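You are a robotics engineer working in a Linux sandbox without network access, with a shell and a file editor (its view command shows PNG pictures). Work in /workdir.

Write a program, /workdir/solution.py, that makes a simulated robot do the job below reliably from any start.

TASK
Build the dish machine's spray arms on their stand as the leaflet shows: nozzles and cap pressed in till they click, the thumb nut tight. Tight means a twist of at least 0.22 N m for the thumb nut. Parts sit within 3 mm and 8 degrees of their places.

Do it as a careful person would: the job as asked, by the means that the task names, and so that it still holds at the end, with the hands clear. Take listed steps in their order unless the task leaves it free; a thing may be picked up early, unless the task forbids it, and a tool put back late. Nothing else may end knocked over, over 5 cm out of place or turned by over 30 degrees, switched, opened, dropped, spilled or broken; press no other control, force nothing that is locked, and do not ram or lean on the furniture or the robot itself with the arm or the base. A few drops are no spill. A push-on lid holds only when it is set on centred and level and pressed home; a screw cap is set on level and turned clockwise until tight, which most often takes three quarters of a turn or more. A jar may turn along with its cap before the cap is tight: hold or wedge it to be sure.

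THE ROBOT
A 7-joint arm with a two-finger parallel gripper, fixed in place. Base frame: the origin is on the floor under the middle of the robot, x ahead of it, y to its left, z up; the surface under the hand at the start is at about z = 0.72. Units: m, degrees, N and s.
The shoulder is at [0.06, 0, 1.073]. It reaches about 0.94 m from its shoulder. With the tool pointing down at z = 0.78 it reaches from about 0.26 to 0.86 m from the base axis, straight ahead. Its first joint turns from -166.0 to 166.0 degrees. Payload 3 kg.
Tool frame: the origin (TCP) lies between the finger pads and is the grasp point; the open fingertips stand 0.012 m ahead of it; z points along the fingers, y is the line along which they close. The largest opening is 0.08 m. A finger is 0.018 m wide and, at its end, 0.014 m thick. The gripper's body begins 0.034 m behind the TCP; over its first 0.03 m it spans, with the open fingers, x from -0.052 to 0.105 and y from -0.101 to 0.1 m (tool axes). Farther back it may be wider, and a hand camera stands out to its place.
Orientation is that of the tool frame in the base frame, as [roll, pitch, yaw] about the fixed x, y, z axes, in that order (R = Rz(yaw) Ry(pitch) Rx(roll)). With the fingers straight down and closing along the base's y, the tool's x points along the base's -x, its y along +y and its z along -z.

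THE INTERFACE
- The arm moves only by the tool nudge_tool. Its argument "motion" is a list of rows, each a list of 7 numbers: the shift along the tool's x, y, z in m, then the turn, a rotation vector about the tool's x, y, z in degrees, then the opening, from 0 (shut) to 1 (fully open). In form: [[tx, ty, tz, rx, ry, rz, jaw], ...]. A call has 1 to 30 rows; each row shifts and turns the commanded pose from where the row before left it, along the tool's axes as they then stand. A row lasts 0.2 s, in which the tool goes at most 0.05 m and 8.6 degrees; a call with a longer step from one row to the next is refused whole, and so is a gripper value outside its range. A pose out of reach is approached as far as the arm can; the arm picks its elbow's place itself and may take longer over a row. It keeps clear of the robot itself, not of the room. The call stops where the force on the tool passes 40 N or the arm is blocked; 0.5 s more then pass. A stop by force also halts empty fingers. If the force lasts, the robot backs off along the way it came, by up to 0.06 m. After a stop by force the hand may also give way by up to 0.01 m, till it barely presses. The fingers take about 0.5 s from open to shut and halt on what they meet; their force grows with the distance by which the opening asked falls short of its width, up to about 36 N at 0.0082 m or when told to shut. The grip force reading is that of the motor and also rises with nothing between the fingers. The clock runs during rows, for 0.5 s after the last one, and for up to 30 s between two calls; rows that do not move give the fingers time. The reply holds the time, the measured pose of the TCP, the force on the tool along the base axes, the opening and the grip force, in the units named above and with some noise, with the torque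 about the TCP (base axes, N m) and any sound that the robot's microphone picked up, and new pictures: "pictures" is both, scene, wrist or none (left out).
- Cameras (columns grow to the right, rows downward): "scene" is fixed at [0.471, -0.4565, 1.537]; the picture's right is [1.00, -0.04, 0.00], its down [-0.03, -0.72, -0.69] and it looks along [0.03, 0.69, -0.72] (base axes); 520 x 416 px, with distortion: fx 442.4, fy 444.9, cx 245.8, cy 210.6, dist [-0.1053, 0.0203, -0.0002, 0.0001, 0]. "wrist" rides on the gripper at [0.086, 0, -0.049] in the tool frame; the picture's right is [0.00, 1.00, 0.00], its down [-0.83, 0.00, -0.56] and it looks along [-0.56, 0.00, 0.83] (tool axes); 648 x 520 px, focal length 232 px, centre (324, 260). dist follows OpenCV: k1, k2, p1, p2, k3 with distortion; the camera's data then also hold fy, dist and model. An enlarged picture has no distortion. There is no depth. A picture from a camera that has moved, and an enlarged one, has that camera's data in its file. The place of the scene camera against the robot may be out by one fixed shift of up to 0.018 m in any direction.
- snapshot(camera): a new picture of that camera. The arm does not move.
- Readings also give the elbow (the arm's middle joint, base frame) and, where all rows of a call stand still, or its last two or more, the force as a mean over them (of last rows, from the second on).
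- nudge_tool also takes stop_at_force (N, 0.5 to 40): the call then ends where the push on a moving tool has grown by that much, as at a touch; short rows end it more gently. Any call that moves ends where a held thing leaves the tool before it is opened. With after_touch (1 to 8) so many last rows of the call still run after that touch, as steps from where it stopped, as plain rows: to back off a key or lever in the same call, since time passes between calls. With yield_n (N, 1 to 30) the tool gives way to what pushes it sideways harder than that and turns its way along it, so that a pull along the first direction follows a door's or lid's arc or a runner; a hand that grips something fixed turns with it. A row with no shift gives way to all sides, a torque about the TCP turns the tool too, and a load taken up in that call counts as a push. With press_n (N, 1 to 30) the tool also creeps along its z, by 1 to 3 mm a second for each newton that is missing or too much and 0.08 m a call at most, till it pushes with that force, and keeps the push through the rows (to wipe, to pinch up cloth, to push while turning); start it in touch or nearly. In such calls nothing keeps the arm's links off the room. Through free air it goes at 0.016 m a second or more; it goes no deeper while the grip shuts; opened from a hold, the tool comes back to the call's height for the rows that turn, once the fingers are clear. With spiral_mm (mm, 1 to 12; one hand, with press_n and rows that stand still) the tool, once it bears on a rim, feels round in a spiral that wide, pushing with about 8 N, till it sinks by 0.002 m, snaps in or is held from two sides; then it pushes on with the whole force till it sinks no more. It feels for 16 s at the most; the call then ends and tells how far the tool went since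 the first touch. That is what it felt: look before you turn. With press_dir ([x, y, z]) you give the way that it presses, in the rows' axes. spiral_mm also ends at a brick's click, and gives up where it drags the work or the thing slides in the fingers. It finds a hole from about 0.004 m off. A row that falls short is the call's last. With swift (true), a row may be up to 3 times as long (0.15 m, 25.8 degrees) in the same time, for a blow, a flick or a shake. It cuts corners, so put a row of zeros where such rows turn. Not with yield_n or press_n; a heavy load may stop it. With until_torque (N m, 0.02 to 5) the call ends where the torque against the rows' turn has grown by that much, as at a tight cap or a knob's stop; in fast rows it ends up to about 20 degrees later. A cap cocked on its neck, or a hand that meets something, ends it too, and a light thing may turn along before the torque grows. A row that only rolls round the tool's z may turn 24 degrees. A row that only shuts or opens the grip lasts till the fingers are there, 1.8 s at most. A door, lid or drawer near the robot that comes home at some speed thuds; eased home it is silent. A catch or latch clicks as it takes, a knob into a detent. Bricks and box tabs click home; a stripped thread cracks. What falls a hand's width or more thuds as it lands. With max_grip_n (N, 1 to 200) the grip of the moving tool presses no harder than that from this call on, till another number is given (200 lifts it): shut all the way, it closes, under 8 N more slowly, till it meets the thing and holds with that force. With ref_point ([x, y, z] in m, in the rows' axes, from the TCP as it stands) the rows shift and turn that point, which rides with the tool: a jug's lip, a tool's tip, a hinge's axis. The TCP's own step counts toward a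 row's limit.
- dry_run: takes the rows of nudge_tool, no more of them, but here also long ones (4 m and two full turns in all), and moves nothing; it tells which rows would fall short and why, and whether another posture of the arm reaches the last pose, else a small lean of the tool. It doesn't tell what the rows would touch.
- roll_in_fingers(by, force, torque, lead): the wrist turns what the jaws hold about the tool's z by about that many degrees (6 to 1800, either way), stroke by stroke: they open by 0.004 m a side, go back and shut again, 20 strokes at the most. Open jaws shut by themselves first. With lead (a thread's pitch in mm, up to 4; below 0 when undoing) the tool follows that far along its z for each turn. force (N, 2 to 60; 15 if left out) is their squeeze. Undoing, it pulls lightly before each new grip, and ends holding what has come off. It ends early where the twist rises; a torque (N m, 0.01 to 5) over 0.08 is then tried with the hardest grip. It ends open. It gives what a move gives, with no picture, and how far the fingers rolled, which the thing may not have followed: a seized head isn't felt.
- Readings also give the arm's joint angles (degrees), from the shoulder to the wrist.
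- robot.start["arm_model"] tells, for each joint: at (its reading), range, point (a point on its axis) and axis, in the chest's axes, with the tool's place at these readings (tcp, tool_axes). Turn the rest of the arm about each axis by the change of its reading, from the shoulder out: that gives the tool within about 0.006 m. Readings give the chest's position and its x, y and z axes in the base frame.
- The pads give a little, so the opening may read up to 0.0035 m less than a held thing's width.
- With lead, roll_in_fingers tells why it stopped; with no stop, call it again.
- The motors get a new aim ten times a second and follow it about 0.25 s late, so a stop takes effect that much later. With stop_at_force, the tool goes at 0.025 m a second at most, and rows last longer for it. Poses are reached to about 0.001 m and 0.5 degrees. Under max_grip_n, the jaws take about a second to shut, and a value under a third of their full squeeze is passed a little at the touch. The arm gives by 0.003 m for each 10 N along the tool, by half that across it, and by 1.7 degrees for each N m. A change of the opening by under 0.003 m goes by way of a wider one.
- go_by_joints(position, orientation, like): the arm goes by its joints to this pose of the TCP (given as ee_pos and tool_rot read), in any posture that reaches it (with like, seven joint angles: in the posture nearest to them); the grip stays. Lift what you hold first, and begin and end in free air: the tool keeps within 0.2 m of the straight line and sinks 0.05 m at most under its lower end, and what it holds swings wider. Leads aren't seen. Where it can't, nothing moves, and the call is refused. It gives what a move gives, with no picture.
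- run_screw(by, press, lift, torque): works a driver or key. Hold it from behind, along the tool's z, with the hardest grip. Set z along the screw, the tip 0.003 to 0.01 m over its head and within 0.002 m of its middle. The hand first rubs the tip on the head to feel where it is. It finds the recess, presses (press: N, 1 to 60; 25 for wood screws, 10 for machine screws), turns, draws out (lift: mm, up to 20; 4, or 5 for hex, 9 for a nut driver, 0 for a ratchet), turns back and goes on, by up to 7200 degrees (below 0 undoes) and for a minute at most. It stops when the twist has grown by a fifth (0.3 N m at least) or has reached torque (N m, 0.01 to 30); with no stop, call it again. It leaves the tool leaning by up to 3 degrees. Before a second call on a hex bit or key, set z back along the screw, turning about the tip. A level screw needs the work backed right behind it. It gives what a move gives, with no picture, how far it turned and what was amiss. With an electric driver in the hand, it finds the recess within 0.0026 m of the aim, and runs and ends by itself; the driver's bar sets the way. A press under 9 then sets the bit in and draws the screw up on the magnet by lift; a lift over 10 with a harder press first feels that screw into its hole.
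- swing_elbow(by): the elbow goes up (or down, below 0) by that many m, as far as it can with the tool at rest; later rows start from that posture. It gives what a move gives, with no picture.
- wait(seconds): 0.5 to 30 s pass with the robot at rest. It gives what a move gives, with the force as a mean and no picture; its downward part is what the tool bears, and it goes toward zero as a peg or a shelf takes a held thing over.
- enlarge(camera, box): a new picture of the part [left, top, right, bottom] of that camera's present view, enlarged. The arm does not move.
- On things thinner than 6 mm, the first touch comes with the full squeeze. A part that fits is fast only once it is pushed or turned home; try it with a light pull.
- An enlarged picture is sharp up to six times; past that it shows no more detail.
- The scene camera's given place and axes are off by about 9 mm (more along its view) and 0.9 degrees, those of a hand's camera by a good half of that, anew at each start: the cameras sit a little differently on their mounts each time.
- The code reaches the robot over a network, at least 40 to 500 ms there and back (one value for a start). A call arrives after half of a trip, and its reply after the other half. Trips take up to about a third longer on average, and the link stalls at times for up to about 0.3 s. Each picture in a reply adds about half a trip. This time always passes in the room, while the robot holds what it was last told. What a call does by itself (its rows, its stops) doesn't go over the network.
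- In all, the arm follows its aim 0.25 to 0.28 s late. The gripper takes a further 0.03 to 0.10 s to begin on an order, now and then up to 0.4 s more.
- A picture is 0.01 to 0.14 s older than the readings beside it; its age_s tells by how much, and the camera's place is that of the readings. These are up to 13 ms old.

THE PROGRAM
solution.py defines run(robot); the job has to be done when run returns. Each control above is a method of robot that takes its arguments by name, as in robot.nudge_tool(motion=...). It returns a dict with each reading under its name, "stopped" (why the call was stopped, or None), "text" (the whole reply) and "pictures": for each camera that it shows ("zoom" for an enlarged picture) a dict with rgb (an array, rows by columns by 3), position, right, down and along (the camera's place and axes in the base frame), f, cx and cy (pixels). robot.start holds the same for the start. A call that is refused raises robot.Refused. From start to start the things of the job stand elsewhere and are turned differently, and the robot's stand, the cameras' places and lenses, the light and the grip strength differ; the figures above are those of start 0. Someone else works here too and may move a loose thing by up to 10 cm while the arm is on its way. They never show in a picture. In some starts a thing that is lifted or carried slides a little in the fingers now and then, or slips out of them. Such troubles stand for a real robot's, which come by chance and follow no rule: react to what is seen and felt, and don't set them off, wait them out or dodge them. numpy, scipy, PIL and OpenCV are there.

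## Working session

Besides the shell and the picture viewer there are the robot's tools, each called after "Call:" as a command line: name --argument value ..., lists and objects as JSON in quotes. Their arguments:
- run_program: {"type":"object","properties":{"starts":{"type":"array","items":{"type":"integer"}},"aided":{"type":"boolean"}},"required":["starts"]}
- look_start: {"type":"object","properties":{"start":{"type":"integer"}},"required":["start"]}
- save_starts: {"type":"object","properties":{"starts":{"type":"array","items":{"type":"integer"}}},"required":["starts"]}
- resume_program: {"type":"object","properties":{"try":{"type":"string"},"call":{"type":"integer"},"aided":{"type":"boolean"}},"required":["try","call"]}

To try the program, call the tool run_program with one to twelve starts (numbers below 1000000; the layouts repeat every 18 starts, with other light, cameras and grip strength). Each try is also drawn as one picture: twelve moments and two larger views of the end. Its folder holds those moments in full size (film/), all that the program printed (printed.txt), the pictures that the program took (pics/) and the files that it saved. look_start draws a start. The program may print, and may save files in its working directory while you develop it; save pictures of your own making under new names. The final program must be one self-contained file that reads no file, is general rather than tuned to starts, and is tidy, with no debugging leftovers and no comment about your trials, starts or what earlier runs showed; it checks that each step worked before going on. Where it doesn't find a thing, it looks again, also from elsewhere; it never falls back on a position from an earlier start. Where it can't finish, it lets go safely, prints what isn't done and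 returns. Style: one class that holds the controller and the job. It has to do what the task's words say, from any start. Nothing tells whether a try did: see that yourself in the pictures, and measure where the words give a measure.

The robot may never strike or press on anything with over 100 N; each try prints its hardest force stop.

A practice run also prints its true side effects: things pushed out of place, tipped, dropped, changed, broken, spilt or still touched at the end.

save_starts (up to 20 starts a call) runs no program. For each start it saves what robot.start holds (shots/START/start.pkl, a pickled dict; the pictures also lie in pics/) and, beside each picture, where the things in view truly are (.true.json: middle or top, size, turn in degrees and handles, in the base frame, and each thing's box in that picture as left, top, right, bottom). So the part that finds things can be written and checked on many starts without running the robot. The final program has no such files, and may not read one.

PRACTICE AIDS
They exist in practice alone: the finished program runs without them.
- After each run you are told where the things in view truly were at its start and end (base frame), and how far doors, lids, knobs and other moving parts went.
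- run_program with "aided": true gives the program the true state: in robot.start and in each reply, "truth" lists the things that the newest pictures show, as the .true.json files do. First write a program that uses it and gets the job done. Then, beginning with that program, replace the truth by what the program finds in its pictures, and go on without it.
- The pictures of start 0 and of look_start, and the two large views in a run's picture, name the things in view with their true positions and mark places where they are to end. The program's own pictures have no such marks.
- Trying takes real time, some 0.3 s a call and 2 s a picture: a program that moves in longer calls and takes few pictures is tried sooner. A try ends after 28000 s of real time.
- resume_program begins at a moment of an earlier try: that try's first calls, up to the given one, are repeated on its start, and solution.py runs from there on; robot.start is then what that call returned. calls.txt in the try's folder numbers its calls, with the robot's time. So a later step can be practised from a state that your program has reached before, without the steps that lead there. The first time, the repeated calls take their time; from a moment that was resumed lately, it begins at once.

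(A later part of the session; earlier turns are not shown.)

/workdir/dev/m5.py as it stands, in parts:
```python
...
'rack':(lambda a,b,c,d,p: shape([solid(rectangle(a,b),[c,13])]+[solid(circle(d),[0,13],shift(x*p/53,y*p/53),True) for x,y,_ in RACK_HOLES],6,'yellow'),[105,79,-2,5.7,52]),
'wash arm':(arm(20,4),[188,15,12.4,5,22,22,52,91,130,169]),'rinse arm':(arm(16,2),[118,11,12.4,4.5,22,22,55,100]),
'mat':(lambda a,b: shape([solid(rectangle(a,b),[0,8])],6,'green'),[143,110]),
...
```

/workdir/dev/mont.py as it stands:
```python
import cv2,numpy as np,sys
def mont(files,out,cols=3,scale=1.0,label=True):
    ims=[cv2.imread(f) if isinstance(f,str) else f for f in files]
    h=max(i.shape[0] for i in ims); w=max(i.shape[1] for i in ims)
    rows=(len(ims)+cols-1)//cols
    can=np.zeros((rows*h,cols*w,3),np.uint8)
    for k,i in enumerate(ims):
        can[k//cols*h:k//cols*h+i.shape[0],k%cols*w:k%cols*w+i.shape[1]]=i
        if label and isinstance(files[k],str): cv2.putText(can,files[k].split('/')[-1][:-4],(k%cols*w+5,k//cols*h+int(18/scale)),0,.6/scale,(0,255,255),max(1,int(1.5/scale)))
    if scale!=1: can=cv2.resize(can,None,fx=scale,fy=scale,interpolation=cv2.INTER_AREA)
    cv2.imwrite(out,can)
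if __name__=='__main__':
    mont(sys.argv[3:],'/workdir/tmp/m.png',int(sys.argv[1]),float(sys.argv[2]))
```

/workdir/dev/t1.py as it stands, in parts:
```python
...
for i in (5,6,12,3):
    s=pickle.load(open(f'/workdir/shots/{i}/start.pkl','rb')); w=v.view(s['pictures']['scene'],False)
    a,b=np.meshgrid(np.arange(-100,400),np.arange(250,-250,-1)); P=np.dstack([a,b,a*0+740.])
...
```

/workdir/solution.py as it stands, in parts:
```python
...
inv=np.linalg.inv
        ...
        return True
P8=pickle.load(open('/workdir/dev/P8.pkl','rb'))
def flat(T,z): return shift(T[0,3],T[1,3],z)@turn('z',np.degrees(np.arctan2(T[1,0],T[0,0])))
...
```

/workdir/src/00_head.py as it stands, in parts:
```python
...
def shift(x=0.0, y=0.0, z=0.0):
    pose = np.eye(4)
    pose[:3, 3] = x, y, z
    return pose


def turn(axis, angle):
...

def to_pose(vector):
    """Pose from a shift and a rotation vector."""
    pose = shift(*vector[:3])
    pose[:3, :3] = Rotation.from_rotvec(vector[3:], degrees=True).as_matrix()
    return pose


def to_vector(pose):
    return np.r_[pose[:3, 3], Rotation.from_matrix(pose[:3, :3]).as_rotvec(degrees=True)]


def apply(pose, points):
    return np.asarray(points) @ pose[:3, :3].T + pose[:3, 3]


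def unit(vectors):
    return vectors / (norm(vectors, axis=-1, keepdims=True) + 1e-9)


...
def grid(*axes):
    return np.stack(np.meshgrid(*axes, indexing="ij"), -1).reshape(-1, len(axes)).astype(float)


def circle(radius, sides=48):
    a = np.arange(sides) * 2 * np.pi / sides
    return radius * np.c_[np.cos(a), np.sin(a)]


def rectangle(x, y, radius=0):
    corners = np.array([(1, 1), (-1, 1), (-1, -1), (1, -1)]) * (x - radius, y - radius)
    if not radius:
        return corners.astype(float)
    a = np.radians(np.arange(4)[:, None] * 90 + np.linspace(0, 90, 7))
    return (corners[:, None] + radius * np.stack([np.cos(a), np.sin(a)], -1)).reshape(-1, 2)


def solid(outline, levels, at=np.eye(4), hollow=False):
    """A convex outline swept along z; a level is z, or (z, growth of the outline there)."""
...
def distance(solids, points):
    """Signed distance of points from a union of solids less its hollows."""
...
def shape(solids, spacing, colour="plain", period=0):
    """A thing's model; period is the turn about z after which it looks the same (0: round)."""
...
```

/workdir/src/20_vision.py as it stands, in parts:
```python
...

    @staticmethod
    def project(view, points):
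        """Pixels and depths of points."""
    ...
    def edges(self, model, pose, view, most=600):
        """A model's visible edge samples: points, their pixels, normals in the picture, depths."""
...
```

```bash
cd /workdir && python3 - <<'EOF'
p='src/00_head.py'; s=open(p).read()
s=s.replace('''def to_pose(vector):''','''def pointing(yaw=0.0, tilt=0.0):
    """The tool's axes when it points down; a positive tilt raises the hand camera."""
    return turn("z", yaw) @ turn("x", 180) @ turn("y", tilt)


def heading(vector):
    return np.degrees(np.arctan2(vector[..., 1], vector[..., 0]))


def to_pose(vector):''')
open(p,'w').write(s)
EOF
cat > src/01_shapes.py <<'EOF'
def nozzle(stem, body, top, colour):
    return shape([solid(circle(stem), [(0, -1.2), 1.5, 9]),
                  solid(circle(body), [9, 19.4, (24, top - body)]),
                  solid(circle(2.4), [23.9, 24], hollow=True)], 1.3, colour)


def spray_arm(length, width, height, holes, bore):
    boss = [(30, width), (22, 22), (-22, 22), (-30, width),
            (-30, -width), (-22, -22), (22, -22), (30, -width)]
    return shape([solid(rectangle(length, width, 8), [0, height]), solid(boss, [0, height]),
                  solid(rectangle(12.4, 12.4), [0, height], hollow=True)]
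                 + [solid(circle(bore), [0, height], shift(x), True) for x in holes], 3, period=180)


def washer(radius, colour):
    bore = solid(circle(8.3), [(0, 1.2), 1.2, 8.8, (10, 1.2)], hollow=True)
    return shape([solid(circle(radius), [0, 10]), bore], 2.2, colour)


def cradle(x):
    horn = [(16.2, 35), (24, 35), (24, 45.5), (20, 45.5), (16.2, 40)]
    return [solid(rectangle(6, 24), [15, 35], shift(x))] + [
        solid(horn, [-6, 6], shift(x) @ turn("z", a) @ turn("x", 90)) for a in (90, -90)]


TABLE = 720.0
WASH_HOLES = (-52, 52, -91, 91, -130, 130)
CORNER_HOLES = (-169, 169)
RINSE_HOLES = (-55, 55, -100, 100)
RACK_HOLES = grid([-78, -26, 26, 78], [-52, 0, 52], [16])
SHAPES = {
    "robot": shape([solid(rectangle(165, 180), [-40, 0], shift(-60, 45)),
                    solid(circle(85), [0, 140, (250, 45), (410, 45)])], 30),
    "rack": shape([solid(rectangle(105, 80), [0, 16])]
                  + [solid(circle(5.4), [0, 16], shift(x, y), True) for x, y, _ in RACK_HOLES],
                  6, "yellow", 180),
    "mat": shape([solid(rectangle(144.5, 110), [0, 8])], 6, "green", 180),
    "leaflet": shape([solid(rectangle(210, 1), [0, 297], shift(0, 0, 5) @ turn("x", -30))], 8, period=360),
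    "stand": shape([solid(rectangle(170, 50), [4, 15]), solid(circle(8), [15, 101.5, (104.5, -2.4)]),
                    solid(circle(4.9), [104.5, 128.5, (131, -0.9)]), *cradle(-150), *cradle(150)],
                   3, period=180),
    "thrust ring": washer(22, "plain"),
    "hub": shape([solid(circle(23), [0, 10]), solid(rectangle(12, 12), [10, 66, (69, -1.65)]),
                  solid(circle(8.3), [0, 69], hollow=True)], 2.2, period=90),
    "wash arm": spray_arm(188, 15, 20, WASH_HOLES + CORNER_HOLES, 5.05),
    "wash nozzle": nozzle(4.85, 9.45, 6.35, "plain"),
    "corner nozzle": nozzle(4.85, 9.45, 6.35, "red"),
    "spacer": shape([solid(rectangle(17.9, 17.9, 3.4), [0, 24]),
                     solid(rectangle(12.5, 12.5), [0, 24], hollow=True)], 2.2, period=90),
    "rinse arm": spray_arm(118, 11, 16, RINSE_HOLES, 4.3),
    "collar": washer(18.9, "yellow"),
    "thumb nut": shape([solid(circle(17.9, 12), [5.4, 16], turn("z", 15)), solid(circle(11), [0, 5.4]),
                        solid(circle(5.25), [0, 16], hollow=True)], 2, period=30),
    "rinse nozzle": nozzle(3.87, 7.95, 4.65, "blue"),
    "cap": shape([solid(circle(9.5), [0, 13, (17, -3.4)]), solid(circle(5.1), [0, 8], hollow=True)],
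                 1.3, "yellow"),
}


EOF
cat > src/02_hand.py <<'EOF'
def block(x, y, z, spacing):
    """Points on the faces of a box that spans the given ranges."""
    points = grid(*(np.linspace(a, b, 2 * int(np.ceil((b - a) / spacing / 2)) + 1) for a, b in (x, y, z)))
    return points[((points == points.min(0)) | (points == points.max(0))).any(1)]


# The hand in the tool frame; a finger's y counts outward from its pad.
PAD_MIDDLE = 3.5
FINGERTIP = 12.0
CAMERA = np.array([86.0, 0.0, -49.0])
FINGER = np.concatenate([grid(np.linspace(-x, x, 5), np.linspace(0, y, 4), [z]) for x, y, z in (
    (9, 14, FINGERTIP), (9, 14, 4), (9, 15, -5), (10, 20, -14), (10.5, 26, -23), (10.5, 26, -33))])
PALM = np.concatenate([block((-18, 18), (-101, 101), (-60, -34), 10),
                       block((-29, 29), (-101, 101), (-110, -60), 18),
                       block((-52, -28), (-18, 18), (-82, -43), 10),
                       block((30, 80), (-6, 6), (-96, -70), 13),
                       apply(shift(*CAMERA) @ turn("y", -34), block((-17, 14), (-14, 14), (-27, 1), 9))])


EOF
cat > src/10_motion.py <<'EOF'
class SprayArmBuilder:
    """Finds the parts, plans the hand's ways among them and fits them one by one."""

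    def __init__(self, robot):
        self.robot = robot
        self.note(robot.start)
        self.opening = self.width
        self.camera_fix = np.eye(4)
        self.held = self.in_hand = None
        self.snapped = False
        chest = shift(*np.multiply(robot.start["chest position"], 1000))
        model = robot.start["arm_model"]
        tool = chest @ shift(*np.multiply(model["tcp"], 1000))
        tool[:3, :3] = Rotation.from_matrix(np.transpose(model["tool_axes"])).as_matrix()
        points, axes = apply(chest, np.multiply(model["point"], 1000)), unit(np.array(model["axis"]))
        twists = np.zeros((7, 4, 4))
        twists[:, :3, :3] = np.cross(np.eye(3), axes[:, None])
        twists[:, :3, 3] = np.cross(points, axes)
        low, high = np.transpose(model["range"])
        self.arm = Record(at=np.array(model["at"]), low=low, high=high, points=points, axes=axes,
                          twists=twists, tool=tool)
        self.things = []
        self.add("robot", shift(*points[0]) @ shift(0, 0, -333))

    def add(self, kind, pose, score=1.0):
        self.things.append(Record(kind=kind, model=SHAPES[kind], pose=pose, score=score, fitted=False))
        return self.things[-1]

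    def thing(self, kind):
        return next((t for t in self.things if t.kind == kind), None)

    # ---- Moving ----

    def note(self, reply):
        """Keeps a reply's readings; returns why the call was stopped, if it was."""
        self.tool = shift(*np.multiply(reply["ee_pos"], 1000))
        self.tool[:3, :3] = Rotation.from_euler("xyz", reply["tool_rot"], degrees=True).as_matrix()
        self.joints = np.array(reply["joint angles"])
        self.width = reply["width"] * 1000
        self.force = np.array(reply.get("mean force", reply["ft_force"]))
        self.twist = reply["wrist_torque"][2]
        if any(sound in str(reply.get("heard")) for sound in ("snap", "click")):
            self.snapped = True
        return reply["stopped"]

    def move(self, *steps, pace=45.0, rest=0, **options):
        """Goes straight through poses; a number among the steps is a new opening of the fingers."""
        rows, at = [], self.tool
        for step in steps:
            if np.isscalar(step):
                self.opening = step
                rows.append([0.0] * 6 + [step / 80])
                continue
            way = to_vector(inv(at) @ step)
            count = int(max(norm(way[:3]) / pace, norm(way[3:]) / 8)) + 1
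            for k in range(count):
                along = way[:3] @ to_pose(way * k / count)[:3, :3]
                rows.append([*along / count / 1000, *way[3:] / count, self.opening / 80])
            at = step
        rows = np.array(rows + [[0.0] * 6 + [self.opening / 80]] * rest)
        for first in range(0, len(rows), 30):
            stopped = self.note(self.robot.nudge_tool(motion=rows[first:first + 30].tolist(), **options))
            if stopped:
                return stopped
        return None

    def chain(self, joints):
        """The tool's poses and the joints' points and axes for rows of joint angles."""
        pose, points, axes = np.tile(np.eye(4), (len(joints), 1, 1)), [], []
        turns = np.radians(joints - self.arm.at).T[:, :, None, None]
        for twist, point, axis, a in zip(self.arm.twists, self.arm.points, self.arm.axes, turns):
            points.append(pose[:, :3, :3] @ point + pose[:, :3, 3])
            axes.append(pose[:, :3, :3] @ axis)
            pose = pose @ (np.eye(4) + np.sin(a) * twist + (1 - np.cos(a)) * (twist @ twist))
        return pose @ self.arm.tool, np.stack(points, 1), np.stack(axes, 1)

    def postures(self, goals, like=None):
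        """Joint angles for tool poses, and how strained each posture is (inf: out of reach)."""
        goals = np.asarray(goals)
        joints = np.tile([0.0, 20, 0, 120, 0, 45, 0] if like is None else like, (len(goals), 1))
        if like is None:
            joints[:, 0] = heading(goals[:, :3, 3] - 200 * goals[:, :3, 2] - self.arm.points[0])
            joints[:, 6] = (joints[:, 0] - heading(goals[:, :3, 1]) + 315) % 360 - 225
        easy = self.arm.low + (20, 15, 20, 44, 20, 25, 15), self.arm.high - (20, 15, 20, 10, 20, 60, 15)
        liking = np.array([0, 0, 4, 0, 1, 0, 0]) * 2e-4
        for pull in np.r_[np.full(14, 10.0), 3, 1, 0.3, 0, 0, 0]:
            poses, points, axes = self.chain(joints)
            spin = Rotation.from_matrix(goals[:, :3, :3] @ poses[:, :3, :3].transpose(0, 2, 1)).as_rotvec()
            error = np.c_[(goals - poses)[:, :3, 3] / 300, spin]
            slopes = np.dstack([np.cross(axes, poses[:, None, :3, 3] - points) / 300, axes])
            excess = joints - np.clip(joints, *easy)
            stiffness = pull * (liking + 2e-3 * (excess != 0) + 5e-4) + 3e-4
            spring = pull * np.radians(liking * joints + 2e-3 * excess)
            step = np.degrees(np.linalg.solve(slopes @ slopes.transpose(0, 2, 1) + stiffness[:, None] * np.eye(7),
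                                              slopes @ error[..., None] - spring[..., None])[..., 0])
            step /= np.maximum(1, abs(step).max(1, keepdims=True) / 20)
            joints = np.clip(joints + step, self.arm.low + 2, self.arm.high - 2)
        strain = ((excess / 7) ** 2).sum(1) + (liking * joints ** 2).sum(1)
        return joints, np.where(norm(error, axis=1) < 0.002, strain, np.inf)

    def seconds(self, start, end):
        """About how long the arm takes between postures."""
        return (abs(end - start) * (1, 1, 0.5, 1, 1, 1, 0.8)).max(-1) / 30

    def clearance(self, joints, opening, in_hand=None, ignore=(), enough=30.0):
        """The least gap between the room and the arm in these postures, with what it may hold."""
        poses, points, axes = self.chain(np.atleast_2d(joints))
        finger = FINGER + (0, opening / 2, 0)
        load = [] if in_hand is None else [apply(in_hand, self.held.model.points[::3])]
        hand = np.concatenate([PALM, finger, finger * (1, -1, 1), *load, grid([0], [0], [-150, -190, -230])])
        links = [points[:, 4] - back * axes[:, 4] + side * axes[:, 5] for back, side in
                 [*grid([0, 60, 120], [-55, 0, 55]), *grid([180, 240, 300, 360], [0])]]
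        balls = np.concatenate([hand @ poses[:, :3, :3].transpose(0, 2, 1) + poses[:, None, :3, 3],
                                np.stack(links, 1)], 1)
        radii = np.zeros(balls.shape[:2])
        radii[:, :len(PALM)], radii[:, len(hand) - 3:] = 2, 60
        balls, radii = balls.reshape(-1, 3), radii.ravel()
        bottoms = balls[:, 2] - radii
        gap = min(enough, bottoms.min() - TABLE)
        for thing in self.things:
            if thing is self.held or any(thing is other for other in ignore):
                continue
            model = thing.model
            top = apply(thing.pose, model.middle)[2] + abs(thing.pose[2, :3]) @ (model.high - model.middle)
            low = bottoms < top + gap
            local, size = (balls[low] - thing.pose[:3, 3]) @ thing.pose[:3, :3], radii[low]
            size = size + (8 if thing.kind == "leaflet" else 0)
            near = np.maximum(model.low - local, local - model.high).max(1) - size < gap
            if near.any():
                gap = min(gap, (distance(model.solids, local[near]) - size[near]).min())
        return gap

    def stations(self, pose, joints, rises):
        """Poses over a pose, drawn toward the middle of the arm's reach as far as need be."""
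        outward = (pose[:3, 3] - self.arm.points[0]) * (1, 1, 0)
        aside = unit(outward) * np.sign(480 - norm(outward))
        slants = np.array([0, 0.3, 0.6, 1.0])
        poses = [shift(*aside * slant * max(rise - 30, 0) + (0, 0, rise)) @ pose
                 for rise, slant in grid(rises, slants)]
        postures, strain = self.postures(poses, joints)
        best = (strain.reshape(-1, 4) + 2 * slants).argmin(1) + 4 * np.arange(len(rises))
        return [Record(pose=poses[k], joints=postures[k], rise=rise)
                for k, rise in zip(best, rises) if np.isfinite(strain[k])]

    def routes(self, goal, joints):
        """Clear ways to a pose, the lowest first, each as the stations that it passes."""
        rises = [0, 25, 50, 80, 110, 150, 200, 260, 330]
        opening = self.width if self.held else self.opening

        def gap(postures):
            return self.clearance(postures, opening, self.in_hand, enough=20)

        starts, ends = ([s for s in self.stations(*end, rises) if gap(s.joints) >= 19]
                        for end in ((self.tool, self.joints), (goal, joints)))
        pairs = [(a, b) for a in starts for b in ends]
        for a, b in sorted(pairs, key=lambda pair: sum(s.rise + 40 * (s.rise > 0) for s in pair)):
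            count = int(abs(a.joints - b.joints)[:6].max() / 3 + abs(a.joints - b.joints)[6] / 12) + 3
            way = np.linspace(a.joints, b.joints, count)
            if gap(way[1::4]) >= 17 and gap(way) >= 17:
                yield a, b

    def swing(self, pose, joints, splits=2):
        """Goes by the joints to a pose, in halves where the robot refuses the whole way."""
        try:
            return self.note(self.robot.go_by_joints(
                position=(pose[:3, 3] / 1000).tolist(), like=joints.tolist(),
                orientation=Rotation.from_matrix(pose[:3, :3]).as_euler("xyz", degrees=True).tolist()))
        except self.robot.Refused as refusal:
            if not splits:
                return str(refusal)
        half = (self.joints + joints) / 2
        return (self.swing(self.chain(half[None])[0][0], half, splits - 1)
                or self.swing(pose, joints, splits - 1))

    def travel(self, goal, joints):
        """Rises, crosses and sinks to a pose in free air; tells whether the tool got there."""
        for start, end in self.routes(goal, joints):
            lift = [shift(0, 0, 30) @ self.tool] * (start.rise > 30) + [start.pose]
            return not ((start.rise and self.move(*lift)) or self.swing(end.pose, end.joints)
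                        or (end.rise and self.move(goal)))
        return False

EOF
python3 - <<'EOF'
p='/workdir/src/20_vision.py'; s=open(p).read()
s=s.replace('''    @staticmethod
    def project(view, points):''','''    def picture(self, point=None, radius=None):
        """A picture of the hand camera, enlarged to a radius around a point if these are given."""
        if point is None:
            view = self.view(self.robot.snapshot(camera="wrist")["pictures"]["wrist"])
        else:
            self.lens.pose = self.tool @ self.mount @ self.camera_fix
            pixel, depth = self.project(self.lens, point)
            size = self.lens.size
            half = size * np.clip(self.lens.f * radius / depth / size[1], 1 / 12, 0.48)
            pixel = np.clip(pixel, half, size - half)
            box = np.r_[pixel - half, pixel + half].round(1).tolist()
            view = self.view(self.robot.enlarge(camera="wrist", box=box)["pictures"]["zoom"])
        free = np.ones(view.free.shape, np.uint8)
        finger = (FINGER + (0, self.width / 2, 0)) * (1.1, 1, 1.1)
        for part in (finger, finger * (1, -1, 1), block((-18, 18), (-101, 101), (-60, -33), 200)):
            pixels = self.project(view, apply(self.tool, part))[0]
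            cv2.fillConvexPoly(free, cv2.convexHull(np.int32(np.clip(pixels, -2e4, 2e4))), 0)
        view.free = free > 0
        return view

    def look(self, point, radius, away, side=None, floor=0):
        """Takes the camera to a distance from a point, if wished on one side (a heading) of it."""
        stances = grid(np.arange(0, 360, 15), [-30, -15, 0, 15, 30])
        sight = shift(*turn("y", -20)[:3, 2] * -away - CAMERA)
        poses = np.array([shift(*point) @ pointing(*stance) @ sight for stance in stances])
        poses[:, 2, 3] = np.maximum(poses[:, 2, 3], floor)
        joints, cost = self.postures(poses)
        cost += self.seconds(self.joints, joints) + (stances[:, 1] / 15) ** 2
        if side is not None:
            cost += abs((stances[:, 0] - side + 180) % 360 - 180) / 8
        for k in np.argsort(cost)[:np.isfinite(cost).sum()]:
            if self.clearance(joints[k], self.opening) >= 25 and self.travel(poses[k], joints[k]):
                break
        return self.picture(point, radius)

    @staticmethod
    def project(view, points):''')
open(p,'w').write(s)
p='/workdir/src/10_motion.py'; s=open(p).read()
s=s.replace('''        self.things = []
''','''        self.lens = self.view(robot.start["pictures"]["wrist"])
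        self.mount = inv(self.tool) @ self.lens.pose
        self.things = []
''')
open(p,'w').write(s)
EOF
cat > src/30_find.py <<'EOF'
    # ---- Finding things ----

    def plan_view(self, view, image, frame, half, step):
        """An image of a view as seen square on a frame's xy plane, with the points that it shows."""
        x, y = np.meshgrid(*(np.arange(-h, h + step / 2, step) for h in half))
        points = apply(frame, np.dstack([x, y, 0 * x]))
        return cv2.remap(image, np.float32(self.project(view, points)[0]), None, cv2.INTER_LINEAR), points

    def find_board(self, kind, views):
        """The pose of the rack or the mat, from the patch of its colour that fits its size best."""
        model, found = SHAPES[kind], []
        for view in views:
            mask, points = self.plan_view(view, np.uint8(view.colours[model.colour] & view.free),
                                          shift(300, 0, TABLE + model.high[2]), (700, 1000), 3)
            for contour in cv2.findContours(mask, cv2.RETR_EXTERNAL, cv2.CHAIN_APPROX_SIMPLE)[0]:
                if cv2.contourArea(contour) * 9 > model.high[0] * model.high[1]:
                    middle, sides, yaw = cv2.minAreaRect(np.float32(points[contour[:, 0, 1], contour[:, 0, 0], :2]))
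                    misfit = norm(np.sort(sides)[::-1] / 2 / model.high[:2] - 1)
                    found.append((misfit, shift(*middle, TABLE) @ turn("z", yaw + 90 * (sides[0] < sides[1]))))
        misfit, pose = min(found, key=lambda f: f[0], default=(1, None))
        return pose if misfit < 0.3 else None

EOF
cat > dev/build.py <<'EOF'
import glob,sys
src=''.join(open(f).read() for f in sorted(glob.glob('/workdir/src/*.py')))
if __name__=='__main__':
    open('/workdir/solution.py','w').write(src+''.join('\n'+open(f).read() for f in sys.argv[1:]))
EOF
cat > dev/eng.py <<'EOF'
import sys,pickle,time,json,glob,os; sys.path.insert(0,'/workdir/dev')
from build import src
open('/workdir/tmp/sol_%d.py'%(os.getpid()%8),'w').write(src)
exec(compile(src,'/workdir/tmp/sol_%d.py'%(os.getpid()%8),'exec'))
from mont import mont
np.set_printoptions(precision=2,suppress=True,linewidth=200)
def draw(v,model,pose,view,crop=True,size=430,im=None):
    pts,px,n,d=v.edges(model,pose,view)
    im=view.rgb[...,::-1].copy(); lo=np.zeros(2,int); hi=view.size
    if crop: lo=np.clip(px.min(0)-12,0,view.size-20).astype(int); hi=np.clip(px.max(0)+12,20,view.size).astype(int)
    s=size/max(hi-lo); im=cv2.resize(im[lo[1]:hi[1],lo[0]:hi[0]],None,fx=s,fy=s,interpolation=cv2.INTER_CUBIC)
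    for p in (px-lo+.5)*s-.5: cv2.circle(im,tuple(np.rint(np.clip(p,-1e4,1e4)*8).astype(int)),7,(255,0,255),-1,cv2.LINE_AA,3)
    return im
def shot(i): return pickle.load(open(f'/workdir/shots/{i}/start.pkl','rb'))
NAMES={'spindle stand':'stand','square hub':'hub','long wash arm':'wash arm','square spacer':'spacer','short rinse arm':'rinse arm','bronze collar':'collar','spindle cap':'cap'}
def truth(i):
    out={}
    for f in glob.glob(f'/workdir/shots/{i%18}/pics/*.true.json'):
        d=json.load(open(f))
        for t in (d if isinstance(d,list) else d['things']): out[tuple(t['centre'])]=Record(kind=NAMES.get(t['name'],t['name']),c=np.array(t['centre'])*1000,yaw=t['yaw'],tilt=t['tilt'])
    return list(out.values())
EOF
cat > dev/t2.py <<'EOF'
exec(open('/workdir/dev/eng.py').read())
A=[]
for i in range(18):
    s=shot(i); b=SprayArmBuilder(Record(start=s)); V=[b.view(s['pictures']['scene'],False),b.lens]
    t=time.time(); R,M=b.find_board('rack',V),b.find_board('mat',V); t=time.time()-t
    if R is None or M is None: print(i,R,M); continue
    F=shift(*(R[:3,3]+M[:3,3])/2)@turn('z',heading(R[:3,3]-M[:3,3])); P=apply(inv(F),[t.c for t in truth(i)])
    print(i,R[:2,3],M[:2,3],round(norm(R[:3,3]-M[:3,3])),round(heading(F[:3,0])),P.min(0)[:2],P.max(0)[:2],[apply(inv(F),t.c)[:2] for t in truth(i) if t.kind=='stand'],round(t,2))
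for r in (230,260,300,400,600,800,860,900,950):
    t=time.time(); st=grid([0,90,180,270],[-45,-20,0,20,45]); q,c=b.postures([shift(r,0,740)@pointing(*a) for a in st]); print(r,c,round(time.time()-t,3))
    if r==400: print(np.c_[st,q][5:15])
t=time.time(); print(b.clearance(b.joints,80),time.time()-t, to_vector(inv(b.chain(b.joints[None])[0][0])@b.tool))
EOF
python3 dev/t2.py
```

```text
0 [653.75 101.75] [186.02 553.33] 650 -44 [-477.27 -182.67] [530.76 201.29] [array([28.81, 43.75])] 0.12
1 [646.25  94.25] [206.75 527.75] 617 -45 [-464.73 -179.86] [322.94 167.21] [array([-14.85,  51.37])] 0.1
2 [607.25 130.25] [170.75 583.25] 629 -46 [-469.26 -188.31] [497.86 211.17] [array([-2.04, 24.18])] 0.1
3 [613.25 191.75] [176.   687.24] 661 -49 [-440.95 -195.76] [526.79 189.52] [array([26.52, 73.13])] 0.1
4 [[  0.71  -0.71   0.   611.75]
 [  0.71   0.71   0.   193.25]
 [  0.     0.     1.   720.  ]
 [  0.     0.     0.     1.  ]] None
5 [563.75 155.75] [166.53 666.22] 647 -52 [-455.5  -176.94] [496.12 210.14] [array([32.1 , 21.73])] 0.1
6 [ 140.5  -509.72] [639.84 -84.86] 656 -140 [-522.56 -216.23] [395.35 166.12] [array([-13.93,  -4.28])] 0.09
7 [575.  68.] [162.91 528.97] 618 -48 [-451.62 -185.9 ] [420.86 213.21] [array([-12.66,  55.64])] 0.1
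8 [ 425. -292.] [430.91 304.23] 596 -91 [-418.03 -180.84] [465.69 192.14] [array([ 0.82, 30.06])] 0.1
9 [638.  29.] [183.1  534.47] 680 -48 [-502.14 -188.22] [447.2  166.86] [array([ 4.04, -7.07])] 0.1
10 [ 395. -361.] [419.57 283.62] 645 -92 [-485.92 -130.38] [496.13 184.68] [array([25.94, 62.75])] 0.1
11 [718.25  86.75] [278.75 548.75] 638 -46 [-430.76 -156.47] [463.5  166.19] [array([12.01, 36.2 ])] 0.1
12 [ 429.5 -439. ] [449.28 204.25] 644 -92 [-452.81 -186.24] [456.3  150.69] [array([52.86, 58.26])] 0.1
13 [ 411.23 -394.93] [466.74 264.06] 661 -95 [-441.89 -208.29] [507.43 201.29] [array([21.21, 40.94])] 0.1
14 [690.5 200. ] [260.29 661.39] 631 -47 [-442.53 -201.12] [457.12 189.69] [array([28.98, 27.13])] 0.1
15 [519.5 132.5] [ 87.12 589.43] 629 -47 [-501.18 -170.43] [474.83 155.11] [array([50.44, 34.45])] 0.1
16 [573.5 165.5] [143.  615.5] 623 -46 [-442.27 -175.38] [474.55 177.81] [array([-9.89, 71.39])] 0.1
17 [ 536.  -257.5] [560.35 385.27] 643 -92 [-522.24 -196.89] [459.6 202.3] [array([-5.11, 52.67])] 0.1
230 [0.    inf  inf  inf  inf  inf  inf  inf 3.49 1.56  inf  inf  inf  inf 0.   1.57 4.16  inf 3.5  1.57] 0.015
260 [0.    inf  inf  inf  inf 3.13  inf  inf 2.54 1.14  inf  inf  inf  inf 0.   1.14 2.54  inf 2.55 1.14] 0.014
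300 [0.   0.18  inf  inf  inf 2.33  inf  inf 1.85 1.06  inf  inf  inf 0.18 0.   1.06 1.85  inf 1.86 1.06] 0.013
400 [0.   0.   0.    inf  inf 2.45 1.21 0.   1.11 0.94  inf  inf 0.   0.   0.   0.94 1.11 0.   1.11 0.94] 0.013
[[ 90.   -45.    89.97  56.1  -50.62 152.8   23.63  21.77 107.77]
 [ 90.   -20.    57.08  31.63 -38.3  159.93  13.13   2.06  98.71]
 [ 90.     0.    -0.03  21.91   0.   161.78  -0.    -3.69  89.97]
 [ 90.    20.    -6.93  21.66   7.82 152.89  72.7   17.96  18.49]
 [ 90.    45.   -21.33  26.26   6.27 147.72  67.35  44.41   9.56]
 [180.   -45.    -0.13  45.11   0.07 172.    -0.02 -31.    -0.09]
 [180.   -20.    -0.04  32.4    0.02 167.62  -0.   -31.    -0.03]
 [180.     0.    -0.02  21.91   0.   161.77  -0.    -3.67  -0.02]
 [180.    20.    -0.01  22.23  -0.   150.21  -0.01  27.56  -0.01]
 [180.    45.    -0.01  32.54  -0.   131.53  -0.01  60.94  -0.01]]
600 [0.   0.   0.   0.47  inf 3.84 1.25 0.   0.3  0.64  inf 0.47 0.   0.   0.   0.64 0.3  0.   0.3  0.64] 0.013
800 [ inf  inf 0.   0.   5.22  inf 0.23 0.   0.1  0.37 5.2  0.   0.    inf  inf 0.37 0.1  0.   0.1  0.37] 0.012
860 [inf inf inf 0.  0.8 inf inf inf inf inf 0.8 0.  inf inf inf inf inf inf inf inf] 0.013
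900 [ inf  inf  inf 0.06 0.    inf  inf  inf  inf  inf 0.   0.07  inf  inf  inf  inf  inf  inf  inf  inf] 0.013
950 [inf inf inf inf inf inf inf inf inf inf inf inf inf inf inf inf inf inf inf inf] 0.013
30.0 0.0006628036499023438 [-0.3  -0.12  0.08  0.01 -0.01  0.01]
```

```bash
cd /workdir && grep -n -A8 -- "--wash\|--arm" runs/008_start8/printed.txt | cut -c1-200 | head -20; python3 - <<'EOF'
p='/workdir/src/10_motion.py'; s=open(p).read()
old=s[s.index('    def postures(self'):s.index('        easy = ')]
s=s.replace(old,'''    def postures(self, goals):
        """The easiest joint angles for tool poses and their strain (inf: out of reach)."""
        goals = np.repeat(goals, 3, 0)
        seeds = np.tile([[0.0, 20, 0, 120, 0, 45, 0], [0, 20, 0, 140, 80, 30, -80], [0, 20, 0, 140, -80, 30, 80]],
                        (len(goals) // 3, 1))
        seeds[:, 0] = heading(goals[:, :3, 3] - 200 * goals[:, :3, 2] - self.arm.points[0])
        seeds[:, 6] = (seeds[:, 6] + seeds[:, 0] - heading(goals[:, :3, 1]) + 315) % 360 - 225
        joints, strain = self.solve(goals, seeds)
        best = (strain.reshape(-1, 3) + (0, 0.3, 0.3)).argmin(1) + np.arange(0, len(goals), 3)
        return joints[best], strain[best]

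    def solve(self, goals, seeds):
        """Joint angles for tool poses, found from seeds and kept off their limits, and their strain."""
        goals = np.asarray(goals)
        joints = np.broadcast_to(seeds, (len(goals), 7))
''')
s=s.replace("postures, strain = self.postures(poses, joints)","postures, strain = self.solve(poses, joints)")
open(p,'w').write(s)
p='/workdir/src/30_find.py'; s=open(p).read()
s=s.replace('''            for contour in cv2''','''            mask = cv2.morphologyEx(mask, cv2.MORPH_CLOSE, np.ones((21, 21), np.uint8))
            for contour in cv2''')
open(p,'w').write(s)
EOF
cat > dev/t3.py <<'EOF'
exec(open('/workdir/dev/eng.py').read())
b=SprayArmBuilder(Record(start=shot(0)))
rng=np.random.default_rng(0)
for r in (230,260,280,300,320,400):
    st=grid([0,90,180,270],[-20,-10,0,10,20]); G=np.array([shift(r,0,740)@pointing(*a) for a in st]); q,c=b.postures(G); print(r,c.round(1))
    S=rng.uniform([-60,-20,-60,100,-160,-20,-200],[60,60,60,160,160,90,110],(60*len(G),7)); q2,c2=b.solve(np.repeat(G,60,0),S); q2,c2=b.solve(np.repeat(G,60,0),q2); c2=c2.reshape(-1,60); print('   ',c2.min(1).round(1))
    if r in(300,260): print(q[7],q2.reshape(-1,60,7)[7,c2[7].argmin()])
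EOF
python3 dev/t3.py;  python3 dev/t2.py | head -18 | cut -c1-50
```

```text
34:--arm
35-jump 60.5 p [458.1   5.4 899.1] err [ 0.1  0.  -0.1] F [-0.1, -0.6, 0.9] M [0.0, 0.03, -0.03] w 0.0325 0.0 
36-jump 62.8 p [391.4  67.2 890. ] err [0.09 0.42 0.  ] F [-0.4, 0.4, -0.4] M [0.04, -0.04, -0.03] w 0.0325 0.0 
37-   like [ 12.95 -12.66   2.19 163.7  -24.67  35.45 -54.07] got [ 11.  -12.6   4.4 163.6 -23.9  35.6 -54.5]
38-go 64.5 p [302.1  73.8 762.2] err [0.8  0.55 1.05] F [0.5, 0.0, 0.0] M [0.01, 0.05, 0.0] w 0.0424 0.1 
39-down 66.3 p [301.5  66.9 738.2] err [0.19 0.12 1.2 ] F [0.3, -0.1, 0.3] M [-0.01, -0.01, -0.03] w 0.0424 0.0 
40-grip 67.8 p [301.9  67.  738.2] err [0.59 0.22 1.2 ] F [0.0, -0.9, 0.8] M [0.09, -0.09, -0.04] w 0.0297 23.9  mean force: [-0.03, -0.15, 1.14]
41-lift 69.6 p [301.6  66.7 768.6] err [ 0.29 -0.08  1.6 ] F [-0.9, -0.7, -3.0] M [0.17, 0.03, 0.01] w 0.0297 24.2  mean force: [-0.11, -0.29, -3.21]
42-go 71.3 p [390.7  66.3 890.5] err [-0.61 -0.48  0.5 ] F [1.0, 1.1, -3.1] M [0.11, -0.04, 0.01] w 0.0297 24.1 
230 [inf 2.6 4.3 8.9 inf 3.5 3.8 4.3 3.8 3.5 inf 8.9 4.3 2.6 inf 4.2 4.5 4.3 3.8 3.5]
    [9.7 2.6 4.3 8.7 inf 3.5 3.8 4.3 3.8 3.5 inf 8.7 4.3 2.6 9.7 3.6 4.5 4.3 3.8 3.5]
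260 [inf inf 3.6 6.4 inf 2.6 3.  3.6 3.  2.5 inf 6.4 3.6 inf inf 2.5 3.1 3.6 3.  2.6]
    [12.2  inf  3.6  6.4  inf  2.6  3.   3.6  3.   2.5  inf  6.4  3.6  inf 12.2  2.5  3.1  3.6  3.   2.6]
[ 42.45  22.72 -18.9  164.15 128.49   9.2  -13.93] [ 42.45  22.72 -18.9  164.15 128.49   9.2  -13.93]
280 [0.8 inf 3.2 5.5 inf 2.1 2.6 3.2 2.6 2.1 inf 5.5 3.2 inf 0.8 2.1 2.6 3.2 2.6 2.1]
    [ 0.8  6.2  3.2  5.5  9.9  2.1  2.6  3.2  2.6  2.1 10.   5.5  3.2  inf  0.8  2.1  2.6  3.2  2.6  2.1]
300 [ 0.2  inf  2.9  5.  11.3  1.9  2.3  2.9  2.3  1.9  8.   5.   2.9  inf  0.2  1.9  2.3  2.9  2.3  1.9]
    [0.2 8.  2.9 5.  9.  1.9 2.3 2.9 2.3 1.9 7.9 5.  2.9 8.  0.2 1.9 2.3 2.9 2.3 1.9]
[ 32.99  22.86 -12.23 160.01 116.87   5.29  -5.28] [ 33.    22.86 -12.24 160.01 116.87   5.3   -5.27]
320 [0.  0.6 2.5 4.6 9.4 1.6 2.1 2.5 2.1 1.7 7.  4.6 2.5 0.6 0.  1.7 2.1 2.5 2.1 1.7]
    [0.  0.6 2.5 4.6 8.7 1.6 2.1 2.5 2.1 1.6 7.  4.6 2.5 0.6 0.  1.6 2.1 2.5 2.1 1.6]
400 [0.  0.  0.  3.3 5.7 1.2 0.4 0.  0.4 1.1 5.7 3.3 0.  0.  0.  1.1 0.4 0.  0.4 1.1]
    [0.  0.  0.  3.3 5.7 1.2 0.4 0.  0.4 1.1 5.7 3.3 0.  0.  0.  1.1 0.4 0.  0.4 1.1]
0 [653.75 101.75] [186.02 553.33] 650 -44 [-477.27
1 [646.25  94.25] [206.75 527.75] 617 -45 [-464.73
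2 [606.5 129.5] [170.75 583.25] 629 -46 [-469.16 -
3 [613.25 191.75] [176.   687.24] 661 -49 [-440.95
4 [611.75 193.25] [166.25 700.25] 675 -49 [-452.57
5 [563.75 155.75] [166.53 666.22] 647 -52 [-455.5 
6 [ 140.5  -509.72] [639.84 -84.86] 656 -140 [-522
7 [575.  68.] [163.3  528.18] 617 -48 [-452.04 -18
8 [ 425. -292.] [430.91 304.23] 596 -91 [-418.03 -
9 [638.  29.] [183.1  534.47] 680 -48 [-502.14 -18
10 [ 395. -361.] [419.57 283.62] 645 -92 [-485.92 
11 [718.25  86.75] [278.75 548.75] 638 -46 [-430.7
12 [ 429.5 -439. ] [449.04 205.25] 645 -92 [-452.3
13 [ 411.23 -394.93] [466.74 264.06] 661 -95 [-441
14 [690.5 200. ] [260.29 661.39] 631 -47 [-442.53 
15 [519.5 132.5] [ 87.12 589.43] 629 -47 [-501.18 
16 [573.5 165.5] [143.  615.5] 623 -46 [-442.27 -1
17 [ 536.  -257.5] [560.35 385.27] 643 -92 [-522.2
```

```bash
cd /workdir && cat > dev/rec.py <<'EOF'
import pickle, time
np.set_printoptions(precision=1, suppress=True, linewidth=220)
class Rec:
    def __init__(s, robot):
        s._r = robot; s.start = robot.start; s.Refused = robot.Refused; s._t = time.time()
        s._f = open('calls.pkl', 'wb'); pickle.dump(('start', {}, robot.start), s._f); s._l = open('trace.txt', 'w')
    def __getattr__(s, name):
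        def call(**k):
            import sys
            f = sys._getframe(1); who = []
            while f and len(who) < 4 and f.f_code.co_name != 'run': who.append(f.f_code.co_name); f = f.f_back
            try: r = getattr(s._r, name)(**k)
            except s.Refused as e:
                pickle.dump((name, k, str(e)), s._f); print('REFUSED', name, k, e, file=s._l, flush=True); raise
            pickle.dump((name, k, r), s._f); s._f.flush()
            line = '%4.0f/%3.0f %6s %s %s' % (time.time() - s._t, time.process_time(), r.get('time_s'), name[:5], '<'.join(who))
            if 'ee_pos' in r:
                line += ' p%s r%s F%s Mz%.2f w%.1f q%s' % (np.array(r['ee_pos']) * 1000, np.array(r['tool_rot']), np.array(r.get('mean force', r['ft_force'])), r['wrist_torque'][2], r['width'] * 1000, np.rint(r['joint angles']).astype(int))
                if 'like' in k and abs(np.array(k['like']) - r['joint angles']).max() > 12: line += ' LIKE%s' % np.rint(k['like']).astype(int)
                for key in ('heard', 'stopped'):
                    if r.get(key): line += ' %s:%s' % (key.upper(), str(r[key])[:70])
            print(' '.join(line.split()), file=s._l, flush=True)
            return r
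        return call
EOF
cat > dev/x1.py <<'EOF'
def run(robot):
    robot=Rec(robot); b=SprayArmBuilder(robot); V=[b.view(robot.start['pictures']['scene'],False),b.lens]
    R,M=b.find_board('rack',V),b.find_board('mat',V)
    F=shift(*(R[:3,3]+M[:3,3])/2)@turn('z',heading(R[:3,3]-M[:3,3]))
    for u in (-420,-140,140,420):
        b.look(apply(F,[u,0,0]),400,400,floor=1040)
        for v in (-115,115): b.picture(apply(F,[u,v,0]),185)
    b.add('rack',R); b.add('leaflet',F@shift(20,230)); side=heading(b.tool[:3,0])
    for a,d in ((0,200),(-80,200),(80,200)): b.look(apply(R,[0,0,16]),135,d,side=side+a)
    b.picture()
EOF
python3 dev/build.py dev/rec.py dev/x1.py
```

```text
(no output)
```

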